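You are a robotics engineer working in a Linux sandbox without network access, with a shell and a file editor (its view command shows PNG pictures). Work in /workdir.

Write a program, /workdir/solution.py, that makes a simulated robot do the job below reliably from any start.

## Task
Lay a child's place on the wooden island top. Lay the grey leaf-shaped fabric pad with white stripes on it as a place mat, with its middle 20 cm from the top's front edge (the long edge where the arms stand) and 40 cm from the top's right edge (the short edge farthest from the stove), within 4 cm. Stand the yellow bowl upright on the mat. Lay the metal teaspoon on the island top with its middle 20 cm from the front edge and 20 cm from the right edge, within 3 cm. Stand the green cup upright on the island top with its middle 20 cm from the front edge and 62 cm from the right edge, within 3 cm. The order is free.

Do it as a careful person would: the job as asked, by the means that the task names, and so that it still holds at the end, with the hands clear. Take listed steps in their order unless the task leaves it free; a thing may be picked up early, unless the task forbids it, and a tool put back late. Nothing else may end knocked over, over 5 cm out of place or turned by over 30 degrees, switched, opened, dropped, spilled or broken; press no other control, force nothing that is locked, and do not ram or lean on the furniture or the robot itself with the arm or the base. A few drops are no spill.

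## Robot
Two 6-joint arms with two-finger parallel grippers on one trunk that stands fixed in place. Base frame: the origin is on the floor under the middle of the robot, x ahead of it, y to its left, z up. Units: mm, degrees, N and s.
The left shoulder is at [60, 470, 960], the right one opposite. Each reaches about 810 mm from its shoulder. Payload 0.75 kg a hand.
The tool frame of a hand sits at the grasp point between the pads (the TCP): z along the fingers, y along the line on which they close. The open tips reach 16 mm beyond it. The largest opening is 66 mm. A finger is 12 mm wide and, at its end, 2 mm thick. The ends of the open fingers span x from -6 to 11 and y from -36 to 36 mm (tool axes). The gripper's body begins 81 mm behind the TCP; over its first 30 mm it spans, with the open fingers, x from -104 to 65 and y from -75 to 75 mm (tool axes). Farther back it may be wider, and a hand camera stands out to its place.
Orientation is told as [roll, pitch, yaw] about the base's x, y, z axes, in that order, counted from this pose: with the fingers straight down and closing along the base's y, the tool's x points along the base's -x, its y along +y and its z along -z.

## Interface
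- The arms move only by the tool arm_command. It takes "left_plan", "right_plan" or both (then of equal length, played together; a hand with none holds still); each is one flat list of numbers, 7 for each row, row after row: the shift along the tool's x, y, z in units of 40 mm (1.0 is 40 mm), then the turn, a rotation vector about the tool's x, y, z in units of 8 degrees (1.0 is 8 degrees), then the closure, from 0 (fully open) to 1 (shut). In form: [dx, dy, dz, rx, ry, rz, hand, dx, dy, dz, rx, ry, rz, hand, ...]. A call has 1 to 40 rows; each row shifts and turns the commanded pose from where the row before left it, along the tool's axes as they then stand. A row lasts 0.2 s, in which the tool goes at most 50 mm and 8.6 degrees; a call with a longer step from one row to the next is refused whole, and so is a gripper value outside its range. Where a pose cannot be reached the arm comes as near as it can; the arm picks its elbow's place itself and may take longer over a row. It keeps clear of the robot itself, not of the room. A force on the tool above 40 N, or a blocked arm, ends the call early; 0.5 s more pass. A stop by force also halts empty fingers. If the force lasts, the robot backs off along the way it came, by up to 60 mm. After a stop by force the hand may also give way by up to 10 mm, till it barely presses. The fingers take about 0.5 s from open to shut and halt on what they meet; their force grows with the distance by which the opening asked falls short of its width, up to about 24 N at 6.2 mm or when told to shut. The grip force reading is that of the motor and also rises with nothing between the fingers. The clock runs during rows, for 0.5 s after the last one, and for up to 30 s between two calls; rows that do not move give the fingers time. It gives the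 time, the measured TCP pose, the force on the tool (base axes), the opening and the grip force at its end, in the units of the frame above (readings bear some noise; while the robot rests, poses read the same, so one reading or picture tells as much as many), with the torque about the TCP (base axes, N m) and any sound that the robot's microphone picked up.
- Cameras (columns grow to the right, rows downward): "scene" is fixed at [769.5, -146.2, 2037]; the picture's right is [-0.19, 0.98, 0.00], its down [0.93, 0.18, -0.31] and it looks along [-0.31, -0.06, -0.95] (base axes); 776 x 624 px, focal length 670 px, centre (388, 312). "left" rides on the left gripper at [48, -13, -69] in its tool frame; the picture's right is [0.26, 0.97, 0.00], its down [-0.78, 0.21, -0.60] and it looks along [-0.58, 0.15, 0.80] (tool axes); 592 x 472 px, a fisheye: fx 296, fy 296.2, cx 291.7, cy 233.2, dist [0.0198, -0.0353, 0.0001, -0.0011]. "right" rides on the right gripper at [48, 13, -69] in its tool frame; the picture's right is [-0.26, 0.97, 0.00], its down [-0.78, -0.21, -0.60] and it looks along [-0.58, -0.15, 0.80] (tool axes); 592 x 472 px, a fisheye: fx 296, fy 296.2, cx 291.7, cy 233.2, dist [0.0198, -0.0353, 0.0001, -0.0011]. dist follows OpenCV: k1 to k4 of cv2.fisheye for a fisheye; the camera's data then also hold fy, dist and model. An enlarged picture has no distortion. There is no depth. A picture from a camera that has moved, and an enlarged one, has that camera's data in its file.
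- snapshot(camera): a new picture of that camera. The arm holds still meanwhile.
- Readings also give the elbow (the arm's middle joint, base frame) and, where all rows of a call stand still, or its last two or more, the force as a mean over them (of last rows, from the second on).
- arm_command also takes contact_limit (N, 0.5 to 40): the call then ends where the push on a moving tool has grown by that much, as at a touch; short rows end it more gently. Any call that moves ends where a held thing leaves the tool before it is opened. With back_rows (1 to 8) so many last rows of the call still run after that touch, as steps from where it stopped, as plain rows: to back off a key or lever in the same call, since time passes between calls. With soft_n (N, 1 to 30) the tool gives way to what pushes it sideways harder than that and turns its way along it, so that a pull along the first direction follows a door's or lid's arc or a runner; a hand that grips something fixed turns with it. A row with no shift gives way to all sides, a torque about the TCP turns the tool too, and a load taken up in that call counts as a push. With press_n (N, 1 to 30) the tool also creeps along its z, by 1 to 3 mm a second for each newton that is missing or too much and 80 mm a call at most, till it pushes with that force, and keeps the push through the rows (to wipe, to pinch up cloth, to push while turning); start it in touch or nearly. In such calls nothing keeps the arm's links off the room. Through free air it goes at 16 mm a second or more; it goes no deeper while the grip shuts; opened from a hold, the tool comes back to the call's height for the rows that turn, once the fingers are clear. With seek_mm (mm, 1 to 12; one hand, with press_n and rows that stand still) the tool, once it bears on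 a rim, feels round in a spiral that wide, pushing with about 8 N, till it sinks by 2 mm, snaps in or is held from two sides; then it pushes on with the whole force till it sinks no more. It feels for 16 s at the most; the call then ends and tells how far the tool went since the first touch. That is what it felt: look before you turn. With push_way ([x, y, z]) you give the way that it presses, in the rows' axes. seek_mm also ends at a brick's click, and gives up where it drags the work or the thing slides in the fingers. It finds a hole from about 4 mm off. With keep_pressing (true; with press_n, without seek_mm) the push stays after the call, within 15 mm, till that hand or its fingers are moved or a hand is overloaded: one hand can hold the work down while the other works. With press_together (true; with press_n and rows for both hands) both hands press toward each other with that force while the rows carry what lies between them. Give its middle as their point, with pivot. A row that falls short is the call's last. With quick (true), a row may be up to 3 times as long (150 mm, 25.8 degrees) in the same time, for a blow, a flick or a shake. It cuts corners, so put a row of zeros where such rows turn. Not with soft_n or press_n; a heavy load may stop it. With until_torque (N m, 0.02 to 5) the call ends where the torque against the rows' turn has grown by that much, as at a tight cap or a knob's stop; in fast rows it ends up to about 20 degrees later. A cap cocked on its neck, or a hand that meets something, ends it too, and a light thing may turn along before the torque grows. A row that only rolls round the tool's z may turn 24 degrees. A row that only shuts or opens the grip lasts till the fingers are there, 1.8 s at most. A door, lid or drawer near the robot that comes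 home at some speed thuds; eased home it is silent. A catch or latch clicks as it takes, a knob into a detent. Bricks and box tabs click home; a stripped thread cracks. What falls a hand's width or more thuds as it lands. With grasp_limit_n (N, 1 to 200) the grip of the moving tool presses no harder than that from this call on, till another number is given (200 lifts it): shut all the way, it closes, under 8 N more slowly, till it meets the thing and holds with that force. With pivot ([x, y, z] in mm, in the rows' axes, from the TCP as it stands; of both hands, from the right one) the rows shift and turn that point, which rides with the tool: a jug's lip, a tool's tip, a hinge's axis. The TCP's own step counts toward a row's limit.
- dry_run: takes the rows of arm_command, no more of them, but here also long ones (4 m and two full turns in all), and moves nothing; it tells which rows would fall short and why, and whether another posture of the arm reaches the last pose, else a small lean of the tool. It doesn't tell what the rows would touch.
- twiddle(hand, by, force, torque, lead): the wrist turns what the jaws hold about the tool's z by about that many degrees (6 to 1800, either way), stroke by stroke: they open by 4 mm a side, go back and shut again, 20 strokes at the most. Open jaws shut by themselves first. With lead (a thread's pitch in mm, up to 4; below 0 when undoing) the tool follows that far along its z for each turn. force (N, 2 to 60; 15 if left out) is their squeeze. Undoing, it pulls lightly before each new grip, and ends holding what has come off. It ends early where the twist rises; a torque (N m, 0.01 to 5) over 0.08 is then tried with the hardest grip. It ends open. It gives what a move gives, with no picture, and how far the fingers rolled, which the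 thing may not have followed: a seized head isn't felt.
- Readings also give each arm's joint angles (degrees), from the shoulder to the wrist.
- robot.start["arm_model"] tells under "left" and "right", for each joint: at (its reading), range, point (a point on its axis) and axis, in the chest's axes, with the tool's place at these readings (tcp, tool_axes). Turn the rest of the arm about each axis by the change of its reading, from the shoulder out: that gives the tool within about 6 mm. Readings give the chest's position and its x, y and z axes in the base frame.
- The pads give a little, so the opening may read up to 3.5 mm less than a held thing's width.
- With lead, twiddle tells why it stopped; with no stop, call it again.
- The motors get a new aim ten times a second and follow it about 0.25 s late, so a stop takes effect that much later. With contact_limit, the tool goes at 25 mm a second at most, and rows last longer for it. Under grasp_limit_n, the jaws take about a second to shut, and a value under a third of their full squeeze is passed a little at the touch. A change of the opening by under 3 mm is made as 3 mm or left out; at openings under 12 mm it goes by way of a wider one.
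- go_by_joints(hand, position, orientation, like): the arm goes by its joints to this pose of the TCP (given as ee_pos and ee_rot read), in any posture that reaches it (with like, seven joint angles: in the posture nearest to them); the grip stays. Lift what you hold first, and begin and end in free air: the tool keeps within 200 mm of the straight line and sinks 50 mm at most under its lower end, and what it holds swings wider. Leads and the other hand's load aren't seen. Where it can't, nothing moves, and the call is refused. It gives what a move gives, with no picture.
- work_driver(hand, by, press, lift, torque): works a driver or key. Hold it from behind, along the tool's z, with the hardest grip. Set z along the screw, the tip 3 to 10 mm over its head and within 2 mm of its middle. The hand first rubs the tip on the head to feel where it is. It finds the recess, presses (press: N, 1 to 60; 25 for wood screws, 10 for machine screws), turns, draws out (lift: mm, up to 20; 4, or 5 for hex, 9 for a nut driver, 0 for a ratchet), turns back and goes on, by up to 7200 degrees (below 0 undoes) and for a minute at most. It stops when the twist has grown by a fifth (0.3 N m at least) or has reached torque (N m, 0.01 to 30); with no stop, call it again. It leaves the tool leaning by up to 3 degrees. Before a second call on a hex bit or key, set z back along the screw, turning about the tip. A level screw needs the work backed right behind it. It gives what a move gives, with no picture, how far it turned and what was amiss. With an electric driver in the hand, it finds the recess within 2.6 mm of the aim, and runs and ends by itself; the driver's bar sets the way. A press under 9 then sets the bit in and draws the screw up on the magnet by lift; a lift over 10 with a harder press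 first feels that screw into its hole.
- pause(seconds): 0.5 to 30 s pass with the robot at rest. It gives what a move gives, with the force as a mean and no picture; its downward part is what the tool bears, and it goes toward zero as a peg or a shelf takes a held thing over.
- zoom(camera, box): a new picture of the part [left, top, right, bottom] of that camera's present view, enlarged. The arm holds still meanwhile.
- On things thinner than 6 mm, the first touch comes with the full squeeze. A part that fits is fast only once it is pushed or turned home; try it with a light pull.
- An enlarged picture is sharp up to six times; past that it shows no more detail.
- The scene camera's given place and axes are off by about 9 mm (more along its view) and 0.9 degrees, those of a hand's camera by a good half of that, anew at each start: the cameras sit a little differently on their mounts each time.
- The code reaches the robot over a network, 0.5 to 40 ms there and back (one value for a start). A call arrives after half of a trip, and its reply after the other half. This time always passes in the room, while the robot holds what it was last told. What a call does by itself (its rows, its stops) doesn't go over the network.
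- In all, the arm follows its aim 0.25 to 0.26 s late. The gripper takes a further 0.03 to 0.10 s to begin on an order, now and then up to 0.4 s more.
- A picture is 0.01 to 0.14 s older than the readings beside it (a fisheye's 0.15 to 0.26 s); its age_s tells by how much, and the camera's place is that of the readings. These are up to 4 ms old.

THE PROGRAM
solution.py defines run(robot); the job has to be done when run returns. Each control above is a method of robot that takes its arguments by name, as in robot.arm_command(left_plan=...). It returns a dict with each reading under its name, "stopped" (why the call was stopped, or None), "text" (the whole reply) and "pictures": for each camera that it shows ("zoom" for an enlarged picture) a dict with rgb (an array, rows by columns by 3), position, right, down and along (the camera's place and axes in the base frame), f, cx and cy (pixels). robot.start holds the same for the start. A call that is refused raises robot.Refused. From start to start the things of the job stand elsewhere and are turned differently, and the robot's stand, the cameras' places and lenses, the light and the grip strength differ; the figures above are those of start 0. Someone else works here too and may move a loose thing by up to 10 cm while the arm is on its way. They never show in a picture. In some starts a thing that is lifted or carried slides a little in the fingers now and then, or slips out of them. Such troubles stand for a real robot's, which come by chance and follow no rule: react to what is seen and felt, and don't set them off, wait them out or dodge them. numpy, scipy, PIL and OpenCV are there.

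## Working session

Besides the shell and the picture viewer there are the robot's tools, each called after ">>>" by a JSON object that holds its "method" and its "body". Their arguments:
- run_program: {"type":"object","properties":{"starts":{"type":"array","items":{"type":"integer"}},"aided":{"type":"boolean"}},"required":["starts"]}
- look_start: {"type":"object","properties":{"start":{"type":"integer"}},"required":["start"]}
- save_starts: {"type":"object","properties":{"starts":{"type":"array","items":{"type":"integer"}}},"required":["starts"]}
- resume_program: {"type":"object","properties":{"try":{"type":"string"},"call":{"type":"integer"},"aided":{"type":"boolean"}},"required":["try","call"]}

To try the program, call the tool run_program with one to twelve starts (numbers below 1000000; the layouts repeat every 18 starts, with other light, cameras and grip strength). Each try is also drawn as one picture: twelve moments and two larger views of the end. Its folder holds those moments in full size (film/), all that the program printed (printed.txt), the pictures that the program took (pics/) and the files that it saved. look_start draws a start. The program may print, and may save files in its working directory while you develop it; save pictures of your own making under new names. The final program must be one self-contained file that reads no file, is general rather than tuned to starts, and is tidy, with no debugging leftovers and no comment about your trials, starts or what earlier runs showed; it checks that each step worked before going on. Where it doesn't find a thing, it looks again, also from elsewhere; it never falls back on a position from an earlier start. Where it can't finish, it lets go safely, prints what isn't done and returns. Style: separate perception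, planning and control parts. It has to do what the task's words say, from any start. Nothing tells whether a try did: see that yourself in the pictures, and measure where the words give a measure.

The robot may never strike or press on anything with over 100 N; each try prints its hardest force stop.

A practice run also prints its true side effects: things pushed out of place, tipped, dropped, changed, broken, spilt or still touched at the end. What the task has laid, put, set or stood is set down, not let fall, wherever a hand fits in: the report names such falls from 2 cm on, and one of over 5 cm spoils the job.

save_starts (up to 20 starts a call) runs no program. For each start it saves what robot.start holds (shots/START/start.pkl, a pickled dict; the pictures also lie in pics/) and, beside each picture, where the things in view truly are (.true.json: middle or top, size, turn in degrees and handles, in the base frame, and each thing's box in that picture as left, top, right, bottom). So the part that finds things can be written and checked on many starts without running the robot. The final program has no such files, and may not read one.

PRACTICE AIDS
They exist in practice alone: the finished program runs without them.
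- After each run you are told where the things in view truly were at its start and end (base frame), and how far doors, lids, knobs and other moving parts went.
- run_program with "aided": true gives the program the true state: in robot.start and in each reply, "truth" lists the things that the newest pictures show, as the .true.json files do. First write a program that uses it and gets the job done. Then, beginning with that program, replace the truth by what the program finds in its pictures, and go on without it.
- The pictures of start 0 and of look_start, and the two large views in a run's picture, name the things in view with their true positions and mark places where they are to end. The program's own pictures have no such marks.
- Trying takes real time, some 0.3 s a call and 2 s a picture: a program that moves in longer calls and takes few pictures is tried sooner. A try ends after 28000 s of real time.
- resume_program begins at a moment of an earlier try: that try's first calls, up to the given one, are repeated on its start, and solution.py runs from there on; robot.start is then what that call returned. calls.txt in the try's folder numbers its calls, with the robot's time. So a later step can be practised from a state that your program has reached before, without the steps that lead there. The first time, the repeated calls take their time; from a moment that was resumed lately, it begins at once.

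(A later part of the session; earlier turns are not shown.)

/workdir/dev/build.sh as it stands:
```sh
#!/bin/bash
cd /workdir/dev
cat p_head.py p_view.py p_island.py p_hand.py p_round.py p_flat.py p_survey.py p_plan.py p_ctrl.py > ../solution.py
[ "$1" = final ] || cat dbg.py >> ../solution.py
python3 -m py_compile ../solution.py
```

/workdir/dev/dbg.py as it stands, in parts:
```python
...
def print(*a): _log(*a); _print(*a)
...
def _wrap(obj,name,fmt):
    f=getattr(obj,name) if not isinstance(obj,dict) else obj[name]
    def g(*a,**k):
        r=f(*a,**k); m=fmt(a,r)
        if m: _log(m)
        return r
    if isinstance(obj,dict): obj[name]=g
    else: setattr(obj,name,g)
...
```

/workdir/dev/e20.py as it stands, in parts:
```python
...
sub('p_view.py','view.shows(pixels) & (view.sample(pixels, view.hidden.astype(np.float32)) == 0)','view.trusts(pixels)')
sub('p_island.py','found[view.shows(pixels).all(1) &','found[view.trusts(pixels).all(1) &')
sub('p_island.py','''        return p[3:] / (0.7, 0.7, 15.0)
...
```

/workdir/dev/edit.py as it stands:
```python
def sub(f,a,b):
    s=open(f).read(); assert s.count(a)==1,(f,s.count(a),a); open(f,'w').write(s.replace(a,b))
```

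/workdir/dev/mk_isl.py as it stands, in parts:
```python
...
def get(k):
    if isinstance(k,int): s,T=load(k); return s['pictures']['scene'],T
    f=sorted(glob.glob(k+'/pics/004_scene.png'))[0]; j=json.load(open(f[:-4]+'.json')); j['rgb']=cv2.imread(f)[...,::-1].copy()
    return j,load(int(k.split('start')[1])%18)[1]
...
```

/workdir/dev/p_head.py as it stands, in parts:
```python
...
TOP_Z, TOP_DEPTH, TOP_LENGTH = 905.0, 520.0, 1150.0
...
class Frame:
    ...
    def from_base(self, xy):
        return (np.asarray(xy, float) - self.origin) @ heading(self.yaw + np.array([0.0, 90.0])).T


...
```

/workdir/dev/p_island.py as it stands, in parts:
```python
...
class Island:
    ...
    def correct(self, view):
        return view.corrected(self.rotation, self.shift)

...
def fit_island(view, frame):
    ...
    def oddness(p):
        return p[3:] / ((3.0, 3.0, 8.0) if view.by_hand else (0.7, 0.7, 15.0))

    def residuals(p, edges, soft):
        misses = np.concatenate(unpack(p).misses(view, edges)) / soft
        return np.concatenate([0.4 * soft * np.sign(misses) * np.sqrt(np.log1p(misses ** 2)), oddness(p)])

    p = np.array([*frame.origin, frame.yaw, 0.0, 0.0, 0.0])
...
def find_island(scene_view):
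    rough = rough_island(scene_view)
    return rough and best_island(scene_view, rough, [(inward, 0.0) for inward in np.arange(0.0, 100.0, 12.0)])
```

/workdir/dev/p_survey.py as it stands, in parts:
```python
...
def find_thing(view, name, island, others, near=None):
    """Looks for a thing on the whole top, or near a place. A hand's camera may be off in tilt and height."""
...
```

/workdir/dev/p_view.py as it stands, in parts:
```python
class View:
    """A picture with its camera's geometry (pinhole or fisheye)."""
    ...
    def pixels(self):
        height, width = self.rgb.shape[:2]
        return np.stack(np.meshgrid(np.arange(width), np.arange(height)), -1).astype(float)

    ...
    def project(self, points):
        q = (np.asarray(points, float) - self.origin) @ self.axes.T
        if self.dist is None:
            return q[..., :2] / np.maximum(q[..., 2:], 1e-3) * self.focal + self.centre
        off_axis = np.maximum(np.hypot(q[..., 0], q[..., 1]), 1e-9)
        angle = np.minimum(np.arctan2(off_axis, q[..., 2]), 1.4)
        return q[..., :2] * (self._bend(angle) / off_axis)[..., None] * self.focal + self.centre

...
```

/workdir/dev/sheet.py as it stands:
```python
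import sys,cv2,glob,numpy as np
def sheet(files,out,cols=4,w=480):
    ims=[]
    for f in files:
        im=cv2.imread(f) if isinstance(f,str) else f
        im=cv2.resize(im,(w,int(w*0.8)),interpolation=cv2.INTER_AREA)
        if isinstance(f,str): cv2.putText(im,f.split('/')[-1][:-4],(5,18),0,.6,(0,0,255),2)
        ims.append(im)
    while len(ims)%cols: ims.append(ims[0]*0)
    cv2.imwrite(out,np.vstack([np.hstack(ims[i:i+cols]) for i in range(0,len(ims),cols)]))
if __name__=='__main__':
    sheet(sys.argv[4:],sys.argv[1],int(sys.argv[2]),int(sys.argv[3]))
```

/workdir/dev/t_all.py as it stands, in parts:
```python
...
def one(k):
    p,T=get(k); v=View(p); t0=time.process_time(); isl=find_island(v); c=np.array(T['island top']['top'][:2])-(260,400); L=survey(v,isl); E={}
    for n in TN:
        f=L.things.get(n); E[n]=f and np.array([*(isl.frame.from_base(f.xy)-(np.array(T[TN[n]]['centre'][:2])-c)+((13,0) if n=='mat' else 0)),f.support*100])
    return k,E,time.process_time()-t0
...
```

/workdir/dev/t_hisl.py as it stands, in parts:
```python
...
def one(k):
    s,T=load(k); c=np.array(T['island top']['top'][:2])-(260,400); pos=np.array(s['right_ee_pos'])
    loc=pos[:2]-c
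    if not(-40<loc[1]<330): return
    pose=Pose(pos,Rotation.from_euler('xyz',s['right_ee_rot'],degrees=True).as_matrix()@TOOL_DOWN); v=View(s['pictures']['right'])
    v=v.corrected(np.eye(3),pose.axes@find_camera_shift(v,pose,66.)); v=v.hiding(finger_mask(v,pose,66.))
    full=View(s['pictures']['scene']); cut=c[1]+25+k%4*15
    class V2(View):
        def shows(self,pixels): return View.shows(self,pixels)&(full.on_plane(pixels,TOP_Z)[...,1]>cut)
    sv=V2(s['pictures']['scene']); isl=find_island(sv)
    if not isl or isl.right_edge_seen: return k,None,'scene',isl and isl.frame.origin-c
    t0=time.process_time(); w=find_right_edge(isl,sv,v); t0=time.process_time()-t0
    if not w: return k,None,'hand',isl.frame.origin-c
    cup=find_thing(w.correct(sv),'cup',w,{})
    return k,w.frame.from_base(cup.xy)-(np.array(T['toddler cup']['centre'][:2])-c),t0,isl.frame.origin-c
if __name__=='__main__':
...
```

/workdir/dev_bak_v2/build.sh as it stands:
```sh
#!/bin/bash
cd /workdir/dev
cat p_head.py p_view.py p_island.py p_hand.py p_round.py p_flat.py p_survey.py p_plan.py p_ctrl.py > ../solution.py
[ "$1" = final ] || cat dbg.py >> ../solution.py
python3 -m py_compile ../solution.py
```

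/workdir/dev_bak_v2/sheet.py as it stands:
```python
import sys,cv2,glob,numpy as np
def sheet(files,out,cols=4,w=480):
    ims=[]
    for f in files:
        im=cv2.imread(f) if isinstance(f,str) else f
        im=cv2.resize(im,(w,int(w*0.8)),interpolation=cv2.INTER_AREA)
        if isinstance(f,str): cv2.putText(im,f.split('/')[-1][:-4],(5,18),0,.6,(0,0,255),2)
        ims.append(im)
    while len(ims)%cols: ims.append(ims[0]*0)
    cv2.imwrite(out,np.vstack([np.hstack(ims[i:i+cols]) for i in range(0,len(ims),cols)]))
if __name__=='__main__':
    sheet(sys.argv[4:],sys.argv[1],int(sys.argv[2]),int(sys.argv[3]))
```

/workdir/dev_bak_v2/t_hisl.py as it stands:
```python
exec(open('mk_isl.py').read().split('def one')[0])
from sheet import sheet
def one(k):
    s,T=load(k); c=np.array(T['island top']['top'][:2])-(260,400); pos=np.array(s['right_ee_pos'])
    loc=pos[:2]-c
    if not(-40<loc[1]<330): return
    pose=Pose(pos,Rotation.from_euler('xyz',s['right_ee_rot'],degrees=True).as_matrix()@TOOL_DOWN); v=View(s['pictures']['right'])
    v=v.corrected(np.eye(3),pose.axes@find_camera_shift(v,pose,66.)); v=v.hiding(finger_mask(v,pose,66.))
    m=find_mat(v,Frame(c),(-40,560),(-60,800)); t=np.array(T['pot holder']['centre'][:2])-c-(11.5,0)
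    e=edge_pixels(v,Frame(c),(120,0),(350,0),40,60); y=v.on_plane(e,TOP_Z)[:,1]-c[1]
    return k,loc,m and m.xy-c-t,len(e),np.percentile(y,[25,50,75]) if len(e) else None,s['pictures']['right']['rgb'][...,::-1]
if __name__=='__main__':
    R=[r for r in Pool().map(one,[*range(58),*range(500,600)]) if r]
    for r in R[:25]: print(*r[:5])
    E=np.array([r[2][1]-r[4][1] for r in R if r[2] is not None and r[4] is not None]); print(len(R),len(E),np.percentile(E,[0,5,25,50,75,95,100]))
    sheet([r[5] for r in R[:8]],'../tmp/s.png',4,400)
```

```bash
cd /workdir/dev && cat p_plan.py
```

```text
# ======================================================================== Planning

TRAVEL_Z = TOP_Z + CLUTTER_HEIGHT + 45.0
HIGH_LOOK, LOW_LOOK, LAST_LOOK = 110.0, 56.0, 33.0
LEAST_CLEARANCE = 6.0
EASY_SPARE, LEAST_SPARE = 50.0, 30.0


@dataclass(frozen=True)
class Hold:
    """How a thing is taken: its wall's slope, the TCP's depth under its rim, the opening, the grip's force (N)
    and the carrying height."""
    slope: float
    depth: float
    opening: float
    squeeze: float
    lift: float


# A hard pinch would roll the spoon's flat neck onto its side.
HOLDS = {"bowl": Hold(slope=17.0, depth=7.0, opening=34.0, squeeze=FULL_SQUEEZE, lift=15.0),
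         "cup": Hold(slope=4.5, depth=9.0, opening=30.0, squeeze=FULL_SQUEEZE, lift=16.0),
         "spoon": Hold(slope=0.0, depth=0.0, opening=30.0, squeeze=14.0, lift=16.0)}


class Kinematics:
    """What one arm can reach, from the link lengths in the robot's arm model."""

    def __init__(self, start, side):
        model = start["arm_model"][side]
        shoulder, elbow, wrist = (np.array(model["point"][joint]) for joint in (1, 3, 5))
        self.side = side
        self.shoulder = np.array(start["chest position"]) + shoulder @ np.array(start["chest axes"])
        self.upper, self.fore = length(elbow - shoulder), length(wrist - elbow)
        self.hand = length(np.array(model["tcp"]) - wrist)
        self.least_spare = LEAST_SPARE
        self.shunned = []

    def at_ease(self):
        """The same arm kept farther from full stretch, where its joints' friction tells most."""
        other = copy.copy(self)
        other.least_spare = EASY_SPARE
        return other

    def wrist(self, pose):
        return pose.backed_off(self.hand).position - self.shoulder

    def posture(self, pose):
        """The reach to spare, the wrist's bend and the hand's roll at a pose."""
        wrist = self.wrist(pose)
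        span, radius = length(wrist), length(wrist[:2])
        outward = at_height(wrist[:2] / radius, 0.0)
        cosine = (self.fore ** 2 + span ** 2 - self.upper ** 2) / (2.0 * self.fore * span)
        slope = np.arctan2(radius, wrist[2]) + np.arccos(min(cosine, 1.0))
        forearm = np.sin(slope) * outward + np.cos(slope) * UP
        x, y, z = pose.axes.T
        hinge = np.cross(forearm, z)
        bend = np.degrees(np.arctan2(length(hinge), forearm @ z))
        return self.upper + self.fore - span, bend, np.degrees(np.arctan2(hinge @ x, hinge @ y))

    def strain(self, pose):
        """A cost that grows toward the arm's limits and is infinite beyond them."""
        spare, bend, roll = self.posture(pose)
        cramped = length(self.wrist(pose)[:2]) < 150.0
        if cramped or spare < self.least_spare or not 20.0 < bend < 122.0 or abs(roll) > 165.0:
            return np.inf
        return 0.02 * max(70.0 - spare, 0.0) ** 2 + 0.02 * abs(roll) + 0.3 * max(abs(roll) - 130.0, 0.0)

    def reluctance(self, pose):
        """A cost for a pose that is like those at which this arm has failed before."""
        return 20.0 * sum(length(pose.position - other.position) < 30.0 and length(pose.rotation_to(other)) < 10.0
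                          for other in self.shunned)

    def _unfold(self, pose):
        """A pose as the arm's bearing, the wrist's radius and height, and the tool's lean and spin."""
        wrist = self.wrist(pose)
        local = turn(UP, -bearing(wrist)) @ pose.axes @ TOOL_DOWN
        axis = np.cross(UP, local[:, 2])
        lean = axis[:2] * np.degrees(np.arccos(np.clip(local[2, 2], -1.0, 1.0))) / max(length(axis), 1e-9)
        return np.array([bearing(wrist), length(wrist[:2]), wrist[2], *lean, bearing((leaning(lean).T @ local)[:, 0])])

    def _fold(self, azimuth, radius, height, lean_x, lean_y, spin):
        axes = turn(UP, azimuth) @ leaning((lean_x, lean_y)) @ turn(UP, spin) @ TOOL_DOWN
        return Pose(self.shoulder + at_height(radius * heading(azimuth), height) + self.hand * axes[:, 2], axes)

    def swing(self, start, end):
        """A path round the shoulder that keeps the hand's roll within its range."""
        return [self._fold(*values) for values in np.linspace(self._unfold(start), self._unfold(end), 13)[1:]]

    def overhead(self, pose):
        """The pose at travelling height, drawn toward the shoulder as far as the arm needs."""
        raised = pose.shifted(max(TRAVEL_Z - pose.position[2], 0.0) * UP)
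        inward = -at_height(heading(bearing(self.wrist(raised))), 0.0)
        while self.posture(raised)[0] < 45.0 and length(self.wrist(raised)[:2]) > 200.0:
            raised = raised.shifted(5.0 * inward)
        return raised

    def park(self):
        """A pose over the robot's own stand, out of the scene camera's view of the island."""
        height = TRAVEL_Z + 20.0 + self.hand - self.shoulder[2]
        return self._fold(-np.sign(self.shoulder[1]) * 72.0, 260.0, height, 0.0, 0.0, 0.0)


def obstacle_points(layout, name):
    """Points on everything but the named thing."""
    columns = [at_height(layout.clutter, TOP_Z + share * CLUTTER_HEIGHT) for share in (0.05, 0.5, 1.0)]
    return np.concatenate(columns + [surface_points(*other) for other in layout.others(name).items()])


def hand_clearance(pose, opening, points):
    """The least gap between points and the fingers, the gripper's body or its camera."""
    local = (points - pose.position) @ pose.axes
    x, y, z = local[length(local) < 260.0].T
    flank = np.minimum(2.0 + 0.9 * (TIP_LENGTH - z), 45.0)
    fingers = np.max([np.abs(x) - 18.0, 0.75 * (np.abs(y) - opening / 2 - flank), z - TIP_LENGTH], 0)
    body = np.max([-104.0 - x, x - 65.0, np.abs(y) - 75.0, z + 81.0], 0)
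    camera = length(np.stack([x - 48.0, y, z + 69.0], -1)) - 28.0
    return np.min([fingers, body, camera], initial=100.0)


def thing_clearance(name, sighting, points):
    """The least gap, seen from above, between a thing and the points that are as high as some part of it."""
    local = (points - sighting.foot) @ turn(UP, sighting.yaw)
    local = local[local[:, 2] > 0.0]
    if name in VESSELS:
        gaps = length(local[:, :2]) - np.interp(local[:, 2], *VESSELS[name].rings())
    elif name == "mat":
        gaps = length(local[:, :2]) - MAT_RADIUS - MAT_BULGE
    else:
        gaps = np.hypot(np.maximum(np.abs(local[:, 0]) - SPOON_LENGTH / 2 + 14.0, 0.0), local[:, 1]) - 14.0
    return np.min(gaps, initial=100.0)


def crowding(clearance):
    """A cost that grows as a gap narrows and is infinite when it is too narrow."""
    return np.inf if clearance < LEAST_CLEARANCE else 0.03 * max(35.0 - clearance, 0.0) ** 2


def grasp_pose(name, thing, around, flip, lean):
    """The TCP on a vessel's rim at a bearing from its middle, or on the spoon's neck, leant about the closing line."""
    if name == "spoon":
        axes = turn(UP, thing.yaw + flip) @ turn(Y_AXIS, lean) @ TOOL_DOWN
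        return Pose(thing.foot, axes).backed_off(TIP_LENGTH)
    vessel, hold = VESSELS[name], HOLDS[name]
    wall = turn(UP, around - 90.0) @ turn(X_AXIS, -hold.slope)
    rim = thing.foot + at_height((vessel.radius - 1.5) * heading(around), vessel.height)
    return Pose(rim - hold.depth * wall[:, 2], wall @ turn(Y_AXIS, lean) @ turn(UP, flip) @ TOOL_DOWN)


def routes(start, end):
    """The straight way between two places, then ways round a corner that lies ever farther to one side."""
    shares = np.linspace(0.0, 1.0, 13)[:, None]
    sideways = heading(bearing(end - start) + 90.0)
    for detour in (0.0, 40.0, -40.0, 80.0, -80.0, 130.0, -130.0):
        yield start + shares * (end - start) + detour * sideways * (1.0 - np.abs(2.0 * shares - 1.0))


@dataclass(frozen=True)
class Move:
    """One thing's move by one arm: the TCP where it takes hold, along the way, and where it lets go."""
    name: str
    side: str
    opening: float
    grasp: Pose
    path: list
    release: Pose

    def shifted(self, shift):
        return replace(self, grasp=self.grasp.shifted(shift), release=self.release.shifted(shift),
                       path=[pose.shifted(shift) for pose in self.path])


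def access_cost(arm, pose, opening, points):
    """The cost of coming down to a pose, or of leaving it."""
    strain = max(arm.strain(pose), arm.strain(pose.shifted(30.0 * UP)), arm.strain(pose.backed_off(LOW_LOOK)))
    if np.isinf(strain):
        return strain
    low = pose.backed_off(LOW_LOOK)
    high = arm.overhead(pose.backed_off(HIGH_LOOK))
    gaps = [hand_clearance(pose, opening, points), hand_clearance(low, FULL_OPENING, points),
            hand_clearance(low.toward(high, 0.5), FULL_OPENING, points)]
    return strain + crowding(min(gaps)) + arm.reluctance(pose)


def standing_up(points, ground):
    """The points that rise above a mat lying under or beside the hand."""
    return points[points[:, 2] > ground + 1.0]


def carry_path(arm, layout, name, grasp, goal, swing, points):
    """The TCP's way with the thing held level just above what it crosses, or None if there is no free one."""
    thing, hold = layout.things[name], HOLDS[name]
    for route in routes(thing.xy, goal.xy):
        lift = TOP_Z + hold.lift
        if name in VESSELS and "mat" in layout.things:
            gap = length(route - layout.things["mat"].xy).min() - MAT_RADIUS - MAT_BULGE
            lift += MAT_HEIGHT * (gap < VESSELS[name].radius)
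        path = []
        for xy, angle in zip(route, np.linspace(0.0, swing, len(route))):
            carried = Sighting(at_height(xy, lift), thing.yaw + angle)
            pose = grasp.swung(thing.foot, angle).shifted(carried.foot - thing.foot)
            least = min(thing_clearance(name, thing, points), LEAST_CLEARANCE) - 1.0
            if (thing_clearance(name, carried, points) < least or np.isinf(arm.strain(pose))
                    or hand_clearance(pose, 0.0, points) < LEAST_CLEARANCE
                    or layout.island.inside(xy) < min(layout.island.inside(thing.xy), 40.0) - 1.0
                    or (path and abs(arm.posture(pose)[2] - arm.posture(path[-1])[2]) > 90.0)):
                break
            path.append(pose)
        else:
            return path
    return None


def plan_carry(arms, layout, name, goal):
    """The easiest way to pick a thing up and set it down at the goal, or None."""
    thing, hold = layout.things[name], HOLDS[name]
    points = obstacle_points(layout, name)
    tall = standing_up(points, TOP_Z + MAT_HEIGHT)
    if name == "spoon":
        pairs = [(0.0, wrap(goal.yaw - thing.yaw) + extra) for extra in (0.0, 180.0, -180.0)]
    else:
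        pairs = list(itertools.product(np.arange(0.0, 360.0, 15.0), np.arange(-180.0, 181.0, 15.0)))
    options = []
    for arm, flip, lean in itertools.product(arms, (0.0, 180.0), (0.0, 13.0, -13.0, 26.0, -26.0)):
        taking, leaving = {}, {}
        for around, swing in pairs:
            if around not in taking:
                grasp = grasp_pose(name, thing, around, flip, lean)
                taking[around] = grasp, access_cost(arm, grasp, hold.opening, points if name == "spoon" else tall)
            grasp, cost = taking[around]
            if np.isinf(cost):
                continue
            end = (around + swing) % 360.0
            if end not in leaving:
                release = grasp.swung(thing.foot, swing).shifted(goal.foot - thing.foot)
                leaving[end] = release, access_cost(arm, release, hold.opening, tall)
            release, more = leaving[end]
            cost += more + 0.35 * abs(lean) + 0.04 * abs(swing)
            if name == "spoon":
                cost += 0.1 * abs(wrap(thing.yaw + swing - goal.yaw))
            if np.isfinite(cost):
                options.append((cost, arm, grasp, swing, release))
    for _, arm, grasp, swing, release in sorted(options, key=lambda option: option[0])[:60]:
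        path = carry_path(arm, layout, name, grasp, goal, swing, points)
        if path:
            return Move(name, arm.side, hold.opening, grasp, path, release)
    return None


def riding_on_mat(layout):
    return [name for name, seen in layout.others("mat").items() if ground_height(seen.xy, layout.things) > TOP_Z]


def without(layout, names):
    return replace(layout, things={name: seen for name, seen in layout.things.items() if name not in names})


def plan_slide(arms, layout, goal):
    """The easiest way to slide the mat to the goal under two fingertips, or None."""
    mat = layout.things["mat"]
    points = obstacle_points(without(layout, riding_on_mat(layout)), "mat")
    least = min(thing_clearance("mat", mat, points), LEAST_CLEARANCE) - 1.0
    route = next((route for route in routes(mat.xy, goal.xy)
                  if all(thing_clearance("mat", Sighting(at_height(xy, TOP_Z)), points) > least
                         and layout.island.inside(xy) > min(layout.island.inside(mat.xy), MAT_RADIUS) - 1.0
                         for xy in route)), None)
    if route is None:
        return None
    tall, fixed = (standing_up(p, TOP_Z + MAT_HEIGHT) for p in (obstacle_points(layout, "mat"), points))
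    options = []
    for arm in arms:
        outward = bearing(at_height(route.mean(0), 0.0) - arm.shoulder)
        for inset, lean in itertools.product((0.0, 25.0, 50.0), (0.0, 10.0, 20.0, 30.0)):
            axes = turn(UP, outward) @ turn(Y_AXIS, -lean) @ TOOL_DOWN
            path = [Pose(at_height(xy - inset * heading(outward), TOP_Z + MAT_HEIGHT), axes).backed_off(TIP_LENGTH)
                    for xy in route]
            cost = access_cost(arm, path[0], FULL_OPENING, tall) + access_cost(arm, path[-1], FULL_OPENING, fixed)
            cost += max(crowding(hand_clearance(pose, FULL_OPENING, fixed)) for pose in path)
            cost += 0.1 * inset + 0.2 * lean
            options.append((cost, Move("mat", arm.side, FULL_OPENING, path[0], path, path[-1])))
    cost, move = min(options, key=lambda option: option[0])
    return move if np.isfinite(cost) else None


def goal_of(layout, name):
    """Where a thing is to end. The spoon's handle points to the front edge."""
    frame = layout.island.frame
    if name == "bowl":
        return Sighting(layout.things["mat"].foot + MAT_HEIGHT * UP)
    return Sighting(at_height(frame.to_base(GOALS[name]), TOP_Z), frame.yaw)


def distance_to_goal(layout, name):
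    """How far a thing is from its goal; infinite if that can't be told."""
    if name not in layout.things or (name == "bowl" and "mat" not in layout.things):
        return np.inf
    return float(length(layout.things[name].xy - goal_of(layout, name).xy))


def plan_move(arms, layout, name, goal):
    """A move to the goal, or to a free place so near that it still counts."""
    points = obstacle_points(layout, name)
    near = [0.4 * TOLERANCES[name] * at_height(heading(angle), 0.0) for angle in np.arange(0.0, 360.0, 45.0)]
    goals = [replace(goal, foot=goal.foot + shift) for shift in near]
    roomiest = max(goals, key=lambda other: thing_clearance(name, other, points))
    for target in (goal, roomiest):
        if name == "mat":
            move = plan_slide(arms, layout, target)
        else:
            free = thing_clearance(name, target, points) > LEAST_CLEARANCE
            move = plan_carry(arms, layout, name, target) if free else None
        if move:
            return move
    return None


def spare_places(layout, name, near, reserved=()):
    """Free places for a thing on the bare top, clear of the others' goals and of reserved points, nearest first."""
    frame, thing = layout.island.frame, layout.things[name]
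    goals = [surface_points(other, goal_of(layout, other)) for other in ("mat", "spoon") if other != name]
    points = np.concatenate([*reserved, *goals, obstacle_points(layout, name)])
    mats = [frame.to_base(GOALS["mat"])] + [seen.xy for other, seen in layout.things.items() if other == "mat"]
    spots = frame.to_base(list(itertools.product(np.arange(70.0, 400.0, 25.0), np.arange(80.0, 900.0, 25.0))))
    for xy in sorted(spots, key=lambda spot: length(spot - near)):
        place = replace(thing, foot=at_height(xy, TOP_Z))
        if (length(xy - thing.xy) > 30.0 and length(xy - mats).min() > MAT_RADIUS
                and thing_clearance(name, place, points) > 20.0):
            yield place


def plan_relay(arms, layout, name):
    """A move to a place between the arms, from which the thing can be taken on to its goal."""
    between = np.mean([arm.shoulder[:2] for arm in arms], 0) + (250.0, 0.0)
    for place in itertools.islice(spare_places(layout, name, between), 8):
        onward = replace(layout, things={**layout.things, name: place})
        move = plan_carry(arms, layout, name, place)
        if move and plan_move(arms, onward, name, goal_of(layout, name)):
            return move
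    return None


def plan_aside(arms, layout, name, blocked):
    """A move that puts a thing down nearby, out of the blocked thing's way."""
    lane = np.linspace(layout.things[blocked].xy, goal_of(layout, blocked).xy, 8)
    reserved = [surface_points(blocked, Sighting(at_height(xy, TOP_Z + 1.0))) for xy in lane]
    places = itertools.islice(spare_places(layout, name, layout.things[name].xy, reserved), 6)
    return next(filter(None, (plan_carry(arms, layout, name, place) for place in places)), None)


def candidate_moves(arms, layout, pending):
    """Moves for the things not yet in place: straight to a goal, else from arm to arm, else clearing the way."""
    ready = [name for name in pending if np.isfinite(distance_to_goal(layout, name))
             and not (name == "bowl" and "mat" in pending)]
    for usable in ([arm.at_ease() for arm in arms], arms):
        yield from (plan_move(usable, layout, name, goal_of(layout, name)) for name in ready)
        yield from (plan_relay(usable, layout, name) for name in ready if name in HOLDS)
    for name, blocker in itertools.product(ready, HOLDS):
        if blocker != name and blocker in layout.things:
            if plan_move(arms, without(layout, [blocker]), name, goal_of(layout, name)):
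                yield plan_aside(arms, layout, blocker, name)


def next_move(arms, layout, pending):
    return next(filter(None, candidate_moves(arms, layout, pending)), None)
```

```bash
cd /workdir/dev && cat p_ctrl.py; cat dbg.py; cat mk_isl.py; cat t_all.py
```

```text
# ======================================================================== Control

PRESS_FORCE, PRESSED_GIVE = 3.0, 10.0


class Setback(Exception):
    """A move can't go on as planned."""


class Arm:
    """One arm. Its joints are soft, so it keeps the commanded pose (aim) apart from the measured one (pose)."""

    def __init__(self, robot, side):
        self.robot, self.side = robot, side
        self.kinematics = Kinematics(robot.start, side)
        self.closure = 0.0
        self.camera_shift = None
        self.parked = None
        self._read(robot.start)
        self.aim = self.pose
        self._calibrate(View(robot.start["pictures"][side]))

    def _read(self, reply):
        rotation = Rotation.from_euler("xyz", reply[f"{self.side}_ee_rot"], degrees=True).as_matrix()
        self.pose = Pose(np.array(reply[f"{self.side}_ee_pos"], float), rotation @ TOOL_DOWN)
        self.opening = reply[f"{self.side}_gripper_width"]

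    def _calibrate(self, view):
        if self.camera_shift is None and self.opening > FULL_OPENING - 2.0:
            self.camera_shift = find_camera_shift(view, self.pose, self.opening)

    def _send(self, rows, press=False, **options):
        """Runs rows, if asked with a light, steady push straight down."""
        options[f"{self.side}_plan"] = [float(value) for row in rows for value in (*row, self.closure)]
        if press:
            options.update(press_n=PRESS_FORCE, push_way=[float(value) for value in -self.aim.axes[2]])
        try:
            reply = self.robot.arm_command(**options)
        except self.robot.Refused as refusal:
            raise Setback(f"the {self.side} arm refused a move ({refusal})") from refusal
        self._read(reply)
        if reply["stopped"]:
            self.aim = self.pose
            raise Setback(f"the {self.side} arm stopped ({reply['stopped']})")

    @property
    def height(self):
        return self.pose.position[2]

    @property
    def holds(self):
        return self.closure == 1.0 and self.opening > 0.6

    def follow(self, waypoints, step, rest=2, press=False):
        """Commands the aim through waypoints at up to step mm a row, gently at both ends."""
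        poses = [self.aim, *waypoints]
        efforts = [max(length(b.position - a.position) / step, length(a.rotation_to(b)) / min(0.4 * step, 7.0), 1e-6)
                   for a, b in zip(poses, poses[1:])]
        marks = np.concatenate([[0.0], np.cumsum(efforts)])
        count = int(np.ceil(marks[-1])) + 2 * (marks[-1] > 1.5)
        pace = np.minimum(np.minimum(np.arange(count), np.arange(count)[::-1]) + 1.0, 3.0)
        rows, here = [], self.aim
        for index in np.interp(marks[-1] * np.cumsum(pace) / pace.sum(), marks, np.arange(len(poses))):
            k = min(int(index), len(poses) - 2)
            there = poses[k].toward(poses[k + 1], index - k)
            rows.append([*(here.axes.T @ (there.position - here.position) / 40.0), *(here.rotation_to(there) / 8.0)])
            here = there
        rows += [[0.0] * 6] * rest
        for first in range(0, len(rows), 40):
            self._send(rows[first:first + 40], press)
        self.aim = poses[-1]
        if press:
            self.aim = Pose(at_height(self.aim.position[:2], self.height - PRESSED_GIVE), self.aim.axes)

    def nudge(self, shift, step=8.0):
        self.follow([self.aim.shifted(shift)], step)

    def steer(self, position, step=8.0):
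        """Moves by what the measured TCP lacks, which makes up for the joints' give."""
        self.nudge(position - self.pose.position, step)

    def touch_down(self, lowest):
        """Creeps down till something bears the hand, unless it gets lower than it should. Tells if something does."""
        self.follow([self.aim], 1.0, rest=6, press=True)
        while self.height > lowest:
            before = self.height
            self.follow([self.aim], 1.0, rest=4, press=True)
            if before - self.height < 1.0:
                return True
        return False

    def grip(self, opening, squeeze=FULL_SQUEEZE):
        self.closure = 1.0 - opening / FULL_OPENING
        self._send([[0.0] * 6], grasp_limit_n=squeeze)
        self._send([[0.0] * 6])

    def look(self):
        """A picture from the hand's camera, placed by the fingers it shows and with those hidden."""
        view = View(self.robot.snapshot(camera=self.side)["pictures"][self.side])
        self._calibrate(view)
        if self.camera_shift is not None:
            view = view.corrected(np.eye(3), self.pose.axes @ self.camera_shift)
        return view.hiding(finger_mask(view, self.pose, self.opening))

    def travel(self, pose):
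        """Goes to a pose at travelling height, round the shoulder."""
        self.follow(self.kinematics.swing(self.aim, pose), 32.0)

    def hover(self, xy):
        """Goes over a place with the fingers straight down, to look around."""
        self.travel(self.kinematics.overhead(Pose(at_height(xy, TRAVEL_Z), TOOL_DOWN)))

    def rise(self):
        """Draws the fingers back along their length and goes up to travelling height."""
        if self.aim.position[2] < TRAVEL_Z - 20.0:
            low = self.aim.backed_off(LOW_LOOK)
            self.follow([low], 12.0, rest=0)
            self.follow([self.kinematics.overhead(low.backed_off(HIGH_LOOK - LOW_LOOK))], 25.0, rest=0)

    def park(self):
        """Leaves the island. Pressing and stops blur the aim; the first parked pose serves to get it back."""
        for _ in range(3):
            try:
                self.rise()
                self.closure = 0.0
                self.travel(self.kinematics.park())
            except Setback as setback:
                print(f"Trying again to park: {setback}.")
                continue
            self.parked = self.parked or self.pose
            self.aim = Pose(self.aim.position + self.pose.position - self.parked.position,
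                            self.pose.axes @ self.parked.axes.T @ self.aim.axes)
            return
        raise Setback(f"the {self.side} arm can't be parked")


class Load:
    """A thing in the fingers, watched from the moment it is gripped and still stands."""

    def __init__(self, arm, name, foot):
        self.arm, self.name = arm, name
        self.foot_in_hand = arm.pose.axes.T @ (foot - arm.pose.position)
        self.standing = self._hang()
        self.droop = 0.0

    def _hang(self):
        """How far a vessel is seen to reach below its foot's place in the hand, or None."""
        vessel = VESSELS.get(self.name)
        if not vessel:
            return None
        view, foot = self.arm.look(), self.arm.pose.position + self.arm.pose.axes @ self.foot_in_hand
        near = length(view.on_plane(view.pixels(), TOP_Z) - foot[:2]) < 300.0
        seen = find_vessel(view, vessel, near, foot[2], 12.0, 8.0)
        return seen and foot[2] - seen.foot[2] + vessel.foot_radius * np.radians(length(seen.lean))

    def check(self):
        """Makes sure that the thing is still held, and notes how far it has slid down in the fingers."""
        if not self.arm.holds:
            raise Setback(f"the {self.name} has slipped out")
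        hang = self._hang()
        if hang is not None and self.standing is not None:
            self.droop = float(np.clip(hang - self.standing - 2.0, 0.0, 20.0))


class Job:
    """Surveys the island, carries out the planner's moves and checks what they did."""

    MOST_ROUNDS, MOST_TRIES = 24, 8

    def __init__(self, robot):
        self.robot = robot
        self.arms = {side: Arm(robot, side) for side in ("left", "right")}
        self.layout = None
        self.doubt = None
        self.tries, self.placings, self.in_place = Counter(), Counter(), set()

    # ---- looking

    def locate_island(self, scene_view):
        """The island, or None. If its right edge is out of the scene picture, the right hand looks for that."""
        island, arm = find_island(scene_view), self.arms["right"]
        if not island or island.right_edge_seen:
            return island
        for spot in ((30.0, 170.0), (0.0, 230.0), (60.0, 110.0)):
            arm.hover(island.frame.to_base(spot))
            whole = find_right_edge(island, scene_view, arm.look())
            if whole:
                break
        arm.park()
        return whole

    def survey(self):
        """Brings the layout up to date; what one picture doesn't show is sought in another, then by the hands."""
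        for _ in range(3):
            view = View(self.robot.snapshot(camera="scene")["pictures"]["scene"])
            island = self.layout.island if self.layout else self.locate_island(view)
            if island:
                self.layout = survey(view, island)
                if len(self.layout.things) == len(TOLERANCES):
                    break
        if self.layout:
            for name in TOLERANCES:
                if name not in self.layout.things:
                    self.search(name)
            self.settle_doubt()

    def settle_doubt(self):
        """If a hand saw a thing elsewhere and yet it hasn't moved, the scene camera's places are off by that much."""
        if self.doubt:
            (name, planned, drift), self.doubt = self.doubt, None
            now = self.layout.things.get(name)
            if now and length(now.xy - planned.xy) < 6.0 and length(drift) < 60.0:
                self.layout = self.layout.nudged(drift)

    def search(self, name):
        """Looks for a thing from above the top with the hands' cameras."""
        island, things = self.layout.island, self.layout.things
        for side, along in (("left", 720.0), ("left", 520.0), ("right", 340.0), ("right", 140.0)):
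            arm, found = self.arms[side], None
            spot = island.frame.to_base((120.0, along))
            for _ in range(2):
                arm.hover(spot)
                found = find_thing(arm.look(), name, island, things, spot)
                if not found:
                    break
                spot = found.xy - (50.0, 0.0)
            arm.park()
            if found:
                ground = TOP_Z if name == "mat" else ground_height(found.xy, things)
                things[name] = Sighting(at_height(found.xy, ground), found.yaw, support=found.support)
                return

    def sight(self, arm, name, slack):
        """The thing as the hand's camera sees it, or None; it has to be within slack of where it is thought to be."""
        layout, planned = self.layout, self.layout.things[name]
        seen = find_again(arm.look(), name, layout.island, layout.others(name), planned)
        if seen and (length(seen.xy - planned.xy) > slack or abs(wrap(seen.yaw - planned.yaw)) > 12.0):
            self.doubt = name, planned, seen.xy - planned.xy
            raise Setback(f"the {name} isn't where it was")
        return seen

    def align(self, arm, move):
        """Shifts the move, and the layout with it, onto the thing as the hand sees it from close by."""
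        seen = self.sight(arm, move.name, 22.0) or self.sight(arm, move.name, 22.0)
        if not seen:
            raise Setback(f"the {arm.side} hand doesn't see the {move.name}")
        hold = move.grasp.position - self.layout.things[move.name].foot
        drift = seen.foot + leaning(seen.lean) @ hold - move.grasp.position
        drift[2] = np.clip(drift[2], -5.0, 5.0)
        self.layout = self.layout.nudged(drift[:2])
        return move.shifted(drift)

    # ---- moving

    def come_near(self, arm, move, slack):
        """Goes over the thing and, if it is still there, comes down close to it."""
        arm.travel(arm.kinematics.overhead(move.grasp.backed_off(HIGH_LOOK)))
        self.sight(arm, move.name, slack)
        arm.follow([move.grasp.backed_off(LOW_LOOK)], 20.0)

    def approach(self, arm, move):
        """Lines the fingers up just over the thing, looking at each stage; returns the move as corrected."""
        self.come_near(arm, move, 32.0)
        move = self.align(arm, move)
        arm.closure = 1.0 - move.opening / FULL_OPENING
        arm.steer(move.grasp.backed_off(LAST_LOOK).position)
        self.sight(arm, move.name, 14.0)
        return move

    def slide_mat(self, arm, move):
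        """Presses the open fingertips lightly on the mat and draws it along."""
        self.come_near(arm, move, 45.0)
        self.sight(arm, "mat", 50.0)
        arm.steer(move.grasp.position + 8.0 * UP)
        if not arm.touch_down(move.grasp.position[2] - 12.0):
            raise Setback("the fingers don't meet the mat")
        end = move.release.position + arm.pose.position - move.grasp.position
        give = arm.aim.position - move.grasp.position
        arm.follow([pose.shifted(give) for pose in move.path], 9.0, press=True)
        for _ in range(3):
            lack = (end - arm.pose.position)[:2]
            if length(lack) > 4.0:
                arm.follow([arm.aim.shifted(at_height(lack, 0.0))], 6.0, press=True)
        arm.nudge(30.0 * UP)

    def take(self, arm, move):
        """Straddles the rim or the spoon's neck and shuts the fingers."""
        near = move.grasp.backed_off(14.0).position
        arm.steer(near)
        if length(near - arm.pose.position) > 12.0:
            raise Setback(f"the {arm.side} hand doesn't get to the {move.name}")
        if move.name == "spoon":
            arm.steer(move.grasp.position + 6.0 * UP)
            if not arm.touch_down(move.grasp.position[2] - 12.0):
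                raise Setback("the fingers don't meet the top")
            arm.nudge(4.0 * UP)
        else:
            arm.steer(move.grasp.position)
        arm.grip(0.0, HOLDS[move.name].squeeze)
        if not arm.holds:
            raise Setback(f"the fingers missed the {move.name}")

    def transport(self, arm, move):
        """Lifts the thing and brings it just over its goal in short legs, keeping watch on its height."""
        taken = arm.pose.position - move.grasp.position
        path = [pose.shifted(taken) for pose in move.path]
        load = Load(arm, move.name, self.layout.things[move.name].foot)
        level, give = path[0].position[2], 5.0
        arm.nudge((level + give - arm.aim.position[2]) * UP, 6.0)
        load.check()
        for first, end in itertools.pairwise((1, 2, 3, 5, 7, 10, len(path))):
            arm.follow([pose.shifted((give + load.droop) * UP) for pose in path[first:end]], 10.0, rest=1)
            give = np.clip(give + 0.8 * (level + load.droop - arm.height), -15.0, 45.0)
            load.check()
        above = move.release.position + taken + (6.0 + load.droop) * UP
        arm.steer(at_height(above[:2], min(above[2], arm.height - 3.0)), 6.0)

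    def let_go(self, arm, move):
        """Sets down whatever is held, where it is, and opens the fingers."""
        try:
            if arm.holds:
                arm.touch_down(min(move.grasp.position[2], move.release.position[2]) - MAT_HEIGHT - 12.0)
                arm.nudge(3.0 * UP)
        finally:
            arm.grip(move.opening)

    def carry(self, arm, move):
        move = self.approach(arm, move)
        try:
            self.take(arm, move)
            self.transport(arm, move)
        finally:
            self.let_go(arm, move)

    def execute(self, move):
        arm = self.arms[move.side]
        self.tries[move.name] += 1
        try:
            if move.name == "mat":
                self.slide_mat(arm, move)
            else:
                self.carry(arm, move)
            self.placings[move.name] += 1
        except Setback as setback:
            print(f"Starting over with the {move.name}: {setback}.")
            if self.tries[move.name] - self.placings[move.name] >= 2:
                arm.kinematics.shunned.append(move.grasp)
        arm.park()

    # ---- the job as a whole

    def pending(self):
        """The things still to be moved. One that was in place, or was put there twice, may lie a little farther off."""
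        def near_enough(name):
            share = 0.65 if name in self.in_place or self.placings[name] >= 2 else 0.5
            return distance_to_goal(self.layout, name) < share * TOLERANCES[name]

        self.in_place = set(filter(near_enough, TOLERANCES))
        return [name for name in TOLERANCES if name not in self.in_place]

    def run(self):
        for arm in self.arms.values():
            arm.park()
        self.survey()
        kinematics = [arm.kinematics for arm in self.arms.values()]
        for _ in range(self.MOST_ROUNDS if self.layout else 0):
            wanted = [name for name in self.pending() if self.tries[name] < self.MOST_TRIES]
            move = next_move(kinematics, self.layout, wanted)
            if not move:
                break
            self.execute(move)
            self.survey()

    def report(self):
        if not self.layout:
            print("Not done: the island's edges weren't found, so nothing was moved.")
            return
        for name, tolerance in TOLERANCES.items():
            distance = distance_to_goal(self.layout, name)
            if np.isinf(distance):
                print(f"Not done: the {name} wasn't seen in its place.")
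            else:
                verdict = "Done" if distance < tolerance else "Not done"
                print(f"{verdict}: the {name} is {distance:.0f} mm from its goal.")


def run(robot):
    job = Job(robot)
    try:
        job.run()
    except Setback as setback:
        print(f"Giving up: {setback}.")
    job.report()


# ---- dev only
import pickle as _pk
np.set_printoptions(precision=1,suppress=True,linewidth=200)
_run=run
_LOG=open('log.txt','w')
def _log(*a): _print(*a,file=_LOG,flush=True)
_print=print
def print(*a): _log(*a); _print(*a)
_PICS=[]
class _Proxy:
    def __init__(s,r): s._r=r; s.start=r.start; s.Refused=r.Refused; s.n=0; s.truth=None
    def __getattr__(s,k):
        f=getattr(s._r,k)
        def g(**kw):
            s.n+=1; r=f(**kw)
            if k=='arm_command':
                h=[a for a in kw if a.endswith('_plan')][0].split('_')[0]; import sys
                fr=sys._getframe(1); names=[]
                while fr and len(names)<6: names.append(fr.f_code.co_name); fr=fr.f_back
                _log(f"  .{s.n} t{r['time_s']} {h[0]} {'<'.join(n for n in names if n not in('_send','follow','execute','run','nudge','carry'))} n{len(kw[h+'_plan'])//7} {r[h+'_ee_pos']} {r[h+'_ee_rot']} F{r[h+'_force']} w{r[h+'_gripper_width']} g{r[h+'_finger_force']}",r['stopped'] or '',*[f'{a}={b}' for a,b in r.items() if 'sound' in a or 'hear' in a])
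            elif r.get('truth'):
                t=[f"{x['name'].split()[-1]}{[int(v) for v in x['centre']]}t{x.get('tilt')}y{x['yaw']:.0f}".replace(' ','') for x in r['truth'] if x['name'] in('pot holder','toddler bowl','toddler cup','teaspoon') and x['centre'][0]<670]
                _log(f'  .{s.n} {kw["camera"]}',*t)
            else: _log(f'  .{s.n} {k} {kw}')
            return r
        return g
def _wrap(obj,name,fmt):
    f=getattr(obj,name) if not isinstance(obj,dict) else obj[name]
    def g(*a,**k):
        r=f(*a,**k); m=fmt(a,r)
        if m: _log(m)
        return r
    if isinstance(obj,dict): obj[name]=g
    else: setattr(obj,name,g)
def _s(x): return x and f'{x.foot} yaw{x.yaw:.0f} lean{np.array(x.lean)} sup{x.support:.2f}'
_wrap(globals(),'find_thing',lambda a,r:f"  {'wide' if a[0].by_hand else 'see'} {a[1]} {'hand' if a[0].by_hand else 'scene'} {_s(r)}")
_wrap(globals(),'find_again',lambda a,r:f"  see {a[1]} hand {_s(r)}")
_wrap(globals(),'next_move',lambda a,r:r and f"MOVE {r.name} {r.side} grasp {r.grasp.position} z{r.grasp.axes[:,2]*10} release {r.release.position} z{r.release.axes[:,2]*10} post {[np.round(k.posture(p)) for k in a[0] if k.side==r.side for p in (r.grasp,r.release)]}")
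_look=Arm.look
def _look2(self):
    v=_look(self); _PICS.append((self.robot.n,self.side,self.pose.position,self.pose.axes,self.opening,v.origin,v.axes)); _pk.dump(_PICS,open('looks.pkl','wb')); return v
Arm.look=_look2
def run(robot): _run(_Proxy(robot))

_follow=Arm.follow
def _follow2(self,*a,**k):
    _follow(self,*a,**k); w=self.kinematics.wrist(self.aim)
    _log(f'    lag {self.pose.position-self.aim.position} r {length(w[:2]):.0f} h {w[2]:.0f}')
Arm.follow=_follow2

DROPS=False
_check=Load.check; _done=set(); _JOB=[]
_ji=Job.__init__
def _ji2(self,r): _ji(self,r); _JOB.append(self)
Job.__init__=_ji2
def _check2(self):
    _check(self); self.k=getattr(self,'k',0)+1
    foot=self.arm.pose.position+self.arm.pose.axes@self.foot_in_hand
    _log('HELD',self.name,foot,'droop %.1f'%self.droop,self.arm.opening)
    if DROPS and self.name not in _done:
        rng=np.random.default_rng(int(abs(_JOB[0].robot.start['left_ee_pos'][0])*10)); D=rng.uniform(95,150); K=rng.integers(2,7)
        if (length(foot[:2]-_JOB[0].layout.things['mat'].xy)<D if self.name=='bowl' else self.k==K):
            _done.add(self.name); print('TEST drop',self.name); self.arm.closure=0.75; self.arm._send([[0.]*6]); self.arm.closure=1.0; self.arm.opening=0.
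            raise Setback('test drop')
Load.check=_check2

SHUN=False
_al=Job.align; _cnt=Counter()
def _al2(self,arm,move):
    _cnt[move.name]+=1
    if SHUN and move.name=='spoon' and _cnt['spoon']<=2+int(abs(self.robot.start['left_ee_pos'][0])*10)%2: raise Setback('test refusal')
    return _al(self,arm,move)
Job.align=_al2
import os; os.environ['OMP_NUM_THREADS']='1'; os.environ['OPENBLAS_NUM_THREADS']='1'
exec(open('perc.py').read())
cv2.setNumThreads(1)
import glob,json
from view import load
from multiprocessing import Pool
TN={'mat':'pot holder','bowl':'toddler bowl','cup':'toddler cup'}
def get(k):
    if isinstance(k,int): s,T=load(k); return s['pictures']['scene'],T
    f=sorted(glob.glob(k+'/pics/004_scene.png'))[0]; j=json.load(open(f[:-4]+'.json')); j['rgb']=cv2.imread(f)[...,::-1].copy()
    return j,load(int(k.split('start')[1])%18)[1]
def one(k):
    p,T=get(k); v=View(p); r=rough_island(v); isl=find_island(v); f=isl.correct(v); c=np.array(T['island top']['top'][:2])-(260,400); th={}
    for n in TN: th[n]=find_thing(f,n,isl,th)
    return k,r,c,np.array([f.project(th[n].foot) for n in TN]),np.array([np.array(T[TN[n]]['centre'][:2])-c-((13,0) if n=='mat' else 0) for n in TN])
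if __name__=='__main__':
    K=[*range(58),*range(500,600)]+[d for d in sorted(glob.glob('../runs/01[1-9]_*')) if glob.glob(d+'/pics/004_scene.png')]
    R=Pool().map(one,K); pickle.dump([(k,r.origin,r.yaw,c,px,t) for k,r,c,px,t in R],open('isl.pkl','wb')); print(len(R))
exec(open('mk_isl.py').read().split('def one')[0])
TN['spoon']='teaspoon'
def one(k):
    p,T=get(k); v=View(p); t0=time.process_time(); isl=find_island(v); c=np.array(T['island top']['top'][:2])-(260,400); L=survey(v,isl); E={}
    for n in TN:
        f=L.things.get(n); E[n]=f and np.array([*(isl.frame.from_base(f.xy)-(np.array(T[TN[n]]['centre'][:2])-c)+((13,0) if n=='mat' else 0)),f.support*100])
    return k,E,time.process_time()-t0
if __name__=='__main__':
    R=Pool().map(one,[d[0] for d in pickle.load(open('isl.pkl','rb'))])
    hidden={16,20,51,501,502,506,516,524,542,543,552,558,568,578,589,596}
    for k,E,t in R:
        odd={n:e for n,e in E.items() if e is None or np.abs(e[:2]).max()>7}
        if odd: print(k,'(arm over spoon)' if k in hidden else '',odd)
    print(max(r[2] for r in R))
```

```bash
cd /workdir/dev && nproc && python3 - <<'E'
s=open('t_hisl.py').read()
s=s.replace("""    cup=find_thing(w.correct(sv),'cup',w,{})
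    return k,w.frame.from_base(cup.xy)-(np.array(T['toddler cup']['centre'][:2])-c),t0,isl.frame.origin-c""",
"""    bowl=find_thing(w.correct(full),'bowl',w,{})
    if not bowl: return k,None,'nobowl',w.frame.origin-c
    return k,w.frame.from_base(bowl.xy)-(np.array(T['toddler bowl']['centre'][:2])-c),t0,isl.frame.origin-c""")
open('t_hisl.py','w').write(s)
E
time timeout 570 python3 t_hisl.py
```

```text
2
2 None nobowl [-13.5 826. ]
5 None scene None
6 None scene None
9 [   1.4 -170.9] 1.972392986000001 [-12.4 185.5]
11 None scene None
13 None scene None
14 None hand [ -7.8 330.4]
15 None scene None
16 None scene None
17 None scene None
18 None scene None
20 None scene None
22 None scene None
25 None scene [  1.2 159.4]
29 None scene None
32 None scene None
35 None scene None
36 None scene None
39 None scene None
41 None scene None
42 None scene None
44 None scene None
45 None scene None
48 None nobowl [  19.7 1000.8]
50 None scene None
51 None scene [  1.2 250.6]
53 None scene None
56 None scene None
500 None scene None
501 None hand [-33.2 365. ]
87 82 [[  -1.6   -1.4   -0.9   -0.5    0.2    1.1    1.4]
 [-170.9 -129.5   -4.6   -3.    -2.3    0.     0.7]
 [   1.6    1.7    2.     2.1    2.3    2.4    2.4]]
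real	1m17.789s
user	2m23.028s
sys	0m3.093s
```

```bash
cd /workdir/dev && cat > e22.py <<'E'
from edit import sub
sub('p_island.py','''        return np.concatenate([0.4 * soft * np.sign(misses) * np.sqrt(np.log1p(misses ** 2)), oddness(p)])
''','''        tether = (p[:2] - frame.origin) / 100.0
        return np.concatenate([0.4 * soft * np.sign(misses) * np.sqrt(np.log1p(misses ** 2)), oddness(p), tether])
''')
E
PYTHONPATH=. python3 e22.py && cat perc.py && time timeout 570 python3 t_hisl.py
```

```text
import pickle,time
exec(''.join(open(f'/workdir/dev/p_{n}.py').read() for n in 'head view island hand round flat survey plan ctrl'.split()))
_log=print
np.set_printoptions(precision=1,suppress=True,linewidth=200)
20 None hand [15.8 20. ]
25 None hand [ 0.2 36.2]
501 None hand [-36.   62.1]
506 None scene [  4.7 137.1]
514 None hand [ 7.8 48. ]
524 None hand [-5.7 12.4]
542 None hand [-0.6 50. ]
568 [ -0.2 135.2] 2.3149702169999955 [-2.7 20.1]
569 None hand [-14.   36.1]
583 None hand [-4.3 59.1]
596 None hand [-26.3  22. ]
87 11 [[ -2.3  -1.5  -0.7  -0.2   0.4   1.5   3.4]
 [ -8.1  -5.8  -3.5  -1.7   0.6   5.1 135.2]
 [  1.4   1.6   1.8   2.    2.3   2.6   3. ]]
real	2m36.323s
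user	4m54.647s
sys	0m3.513s
```

```bash
cd /workdir/dev && cat >> dbg.py <<'E'

CROP=True
if CROP:
    _shows=View.shows; _CUT=[]
    def _shows2(self,pixels):
        ok=_shows(self,pixels)
        if self.dist is None and _JOB:
            if not _CUT:
                top=[x for x in _JOB[0].robot.start['truth'] if x['name']=='island top'][0]['top']
                _CUT.append(self.project(np.array([top[0]-260,top[1]-400+30,TOP_Z]))[0])
                _CUT.append(self.project(np.array([top[0]+260,top[1]-400+30,TOP_Z]))[0]); _CUT[0]=max(_CUT); print('TEST cut',_CUT,top)
            ok&=pixels[...,0]>_CUT[0]
        return ok
    View.shows=_shows2
    _wrap(globals(),'find_right_edge',lambda a,r:f"  RIGHT EDGE {a[0].frame.origin} -> {r and r.frame.origin}")
E
./build.sh && (time timeout 570 python3 - <<'E'
exec(open('t_all.py').read().split("if __name__")[0].replace("exec(open('mk_isl.py').read().split('def one')[0])","exec(open('mk_isl.py').read().split('def one')[0])"))
for k in (555,561,507,531,513,505):
    p,T=get(k); v=View(p); isl=find_island(v); print(k,isl.right_edge_seen,one(k))
E
)
```

```text
555 True (555, {'mat': array([-0.4,  1.2, 79.2]), 'bowl': array([ -0.4,   0.1, 100. ]), 'cup': array([-2.5,  0.4, 95.8]), 'spoon': array([-0.6,  0.4, 75.4])}, 3.7696915279999996)
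561 True (561, {'mat': array([ 2.3, -1. , 95.8]), 'bowl': array([-0.1, -0.1, 91.7]), 'cup': array([-1.2,  0.8, 94.6]), 'spoon': array([-0.2,  4.6, 56.6])}, 3.3626029630000005)
507 True (507, {'mat': array([ 3.2, -1.3, 91.7]), 'bowl': array([ 1.5, -3.5, 83.3]), 'cup': array([ -0.2,  -3.2, 100. ]), 'spoon': array([ 2.6,  5.4, 55.6])}, 3.500686075999999)
531 True (531, {'mat': array([-1.3,  2.1, 80. ]), 'bowl': array([ 1.1,  5. , 99.6]), 'cup': array([ 0.9,  9.7, 83.3]), 'spoon': array([ 0.4,  4.4, 76.2])}, 3.6311402160000004)
513 True (513, {'mat': array([-5.4, -1.7, 62.5]), 'bowl': array([-0.4, -4.6, 66.9]), 'cup': array([ -1.2,  -7.2, 100. ]), 'spoon': array([ 1.6, -3.2, 69. ])}, 3.647299070999999)
505 True (505, {'mat': array([-0.6,  1.8, 87.5]), 'bowl': array([ -0.2,   5.5, 100. ]), 'cup': array([ 0.1,  8.3, 95.8]), 'spoon': array([-0.4,  4.4, 78. ])}, 3.4071119000000003)
real	0m27.088s
user	0m26.731s
sys	0m0.284s
```

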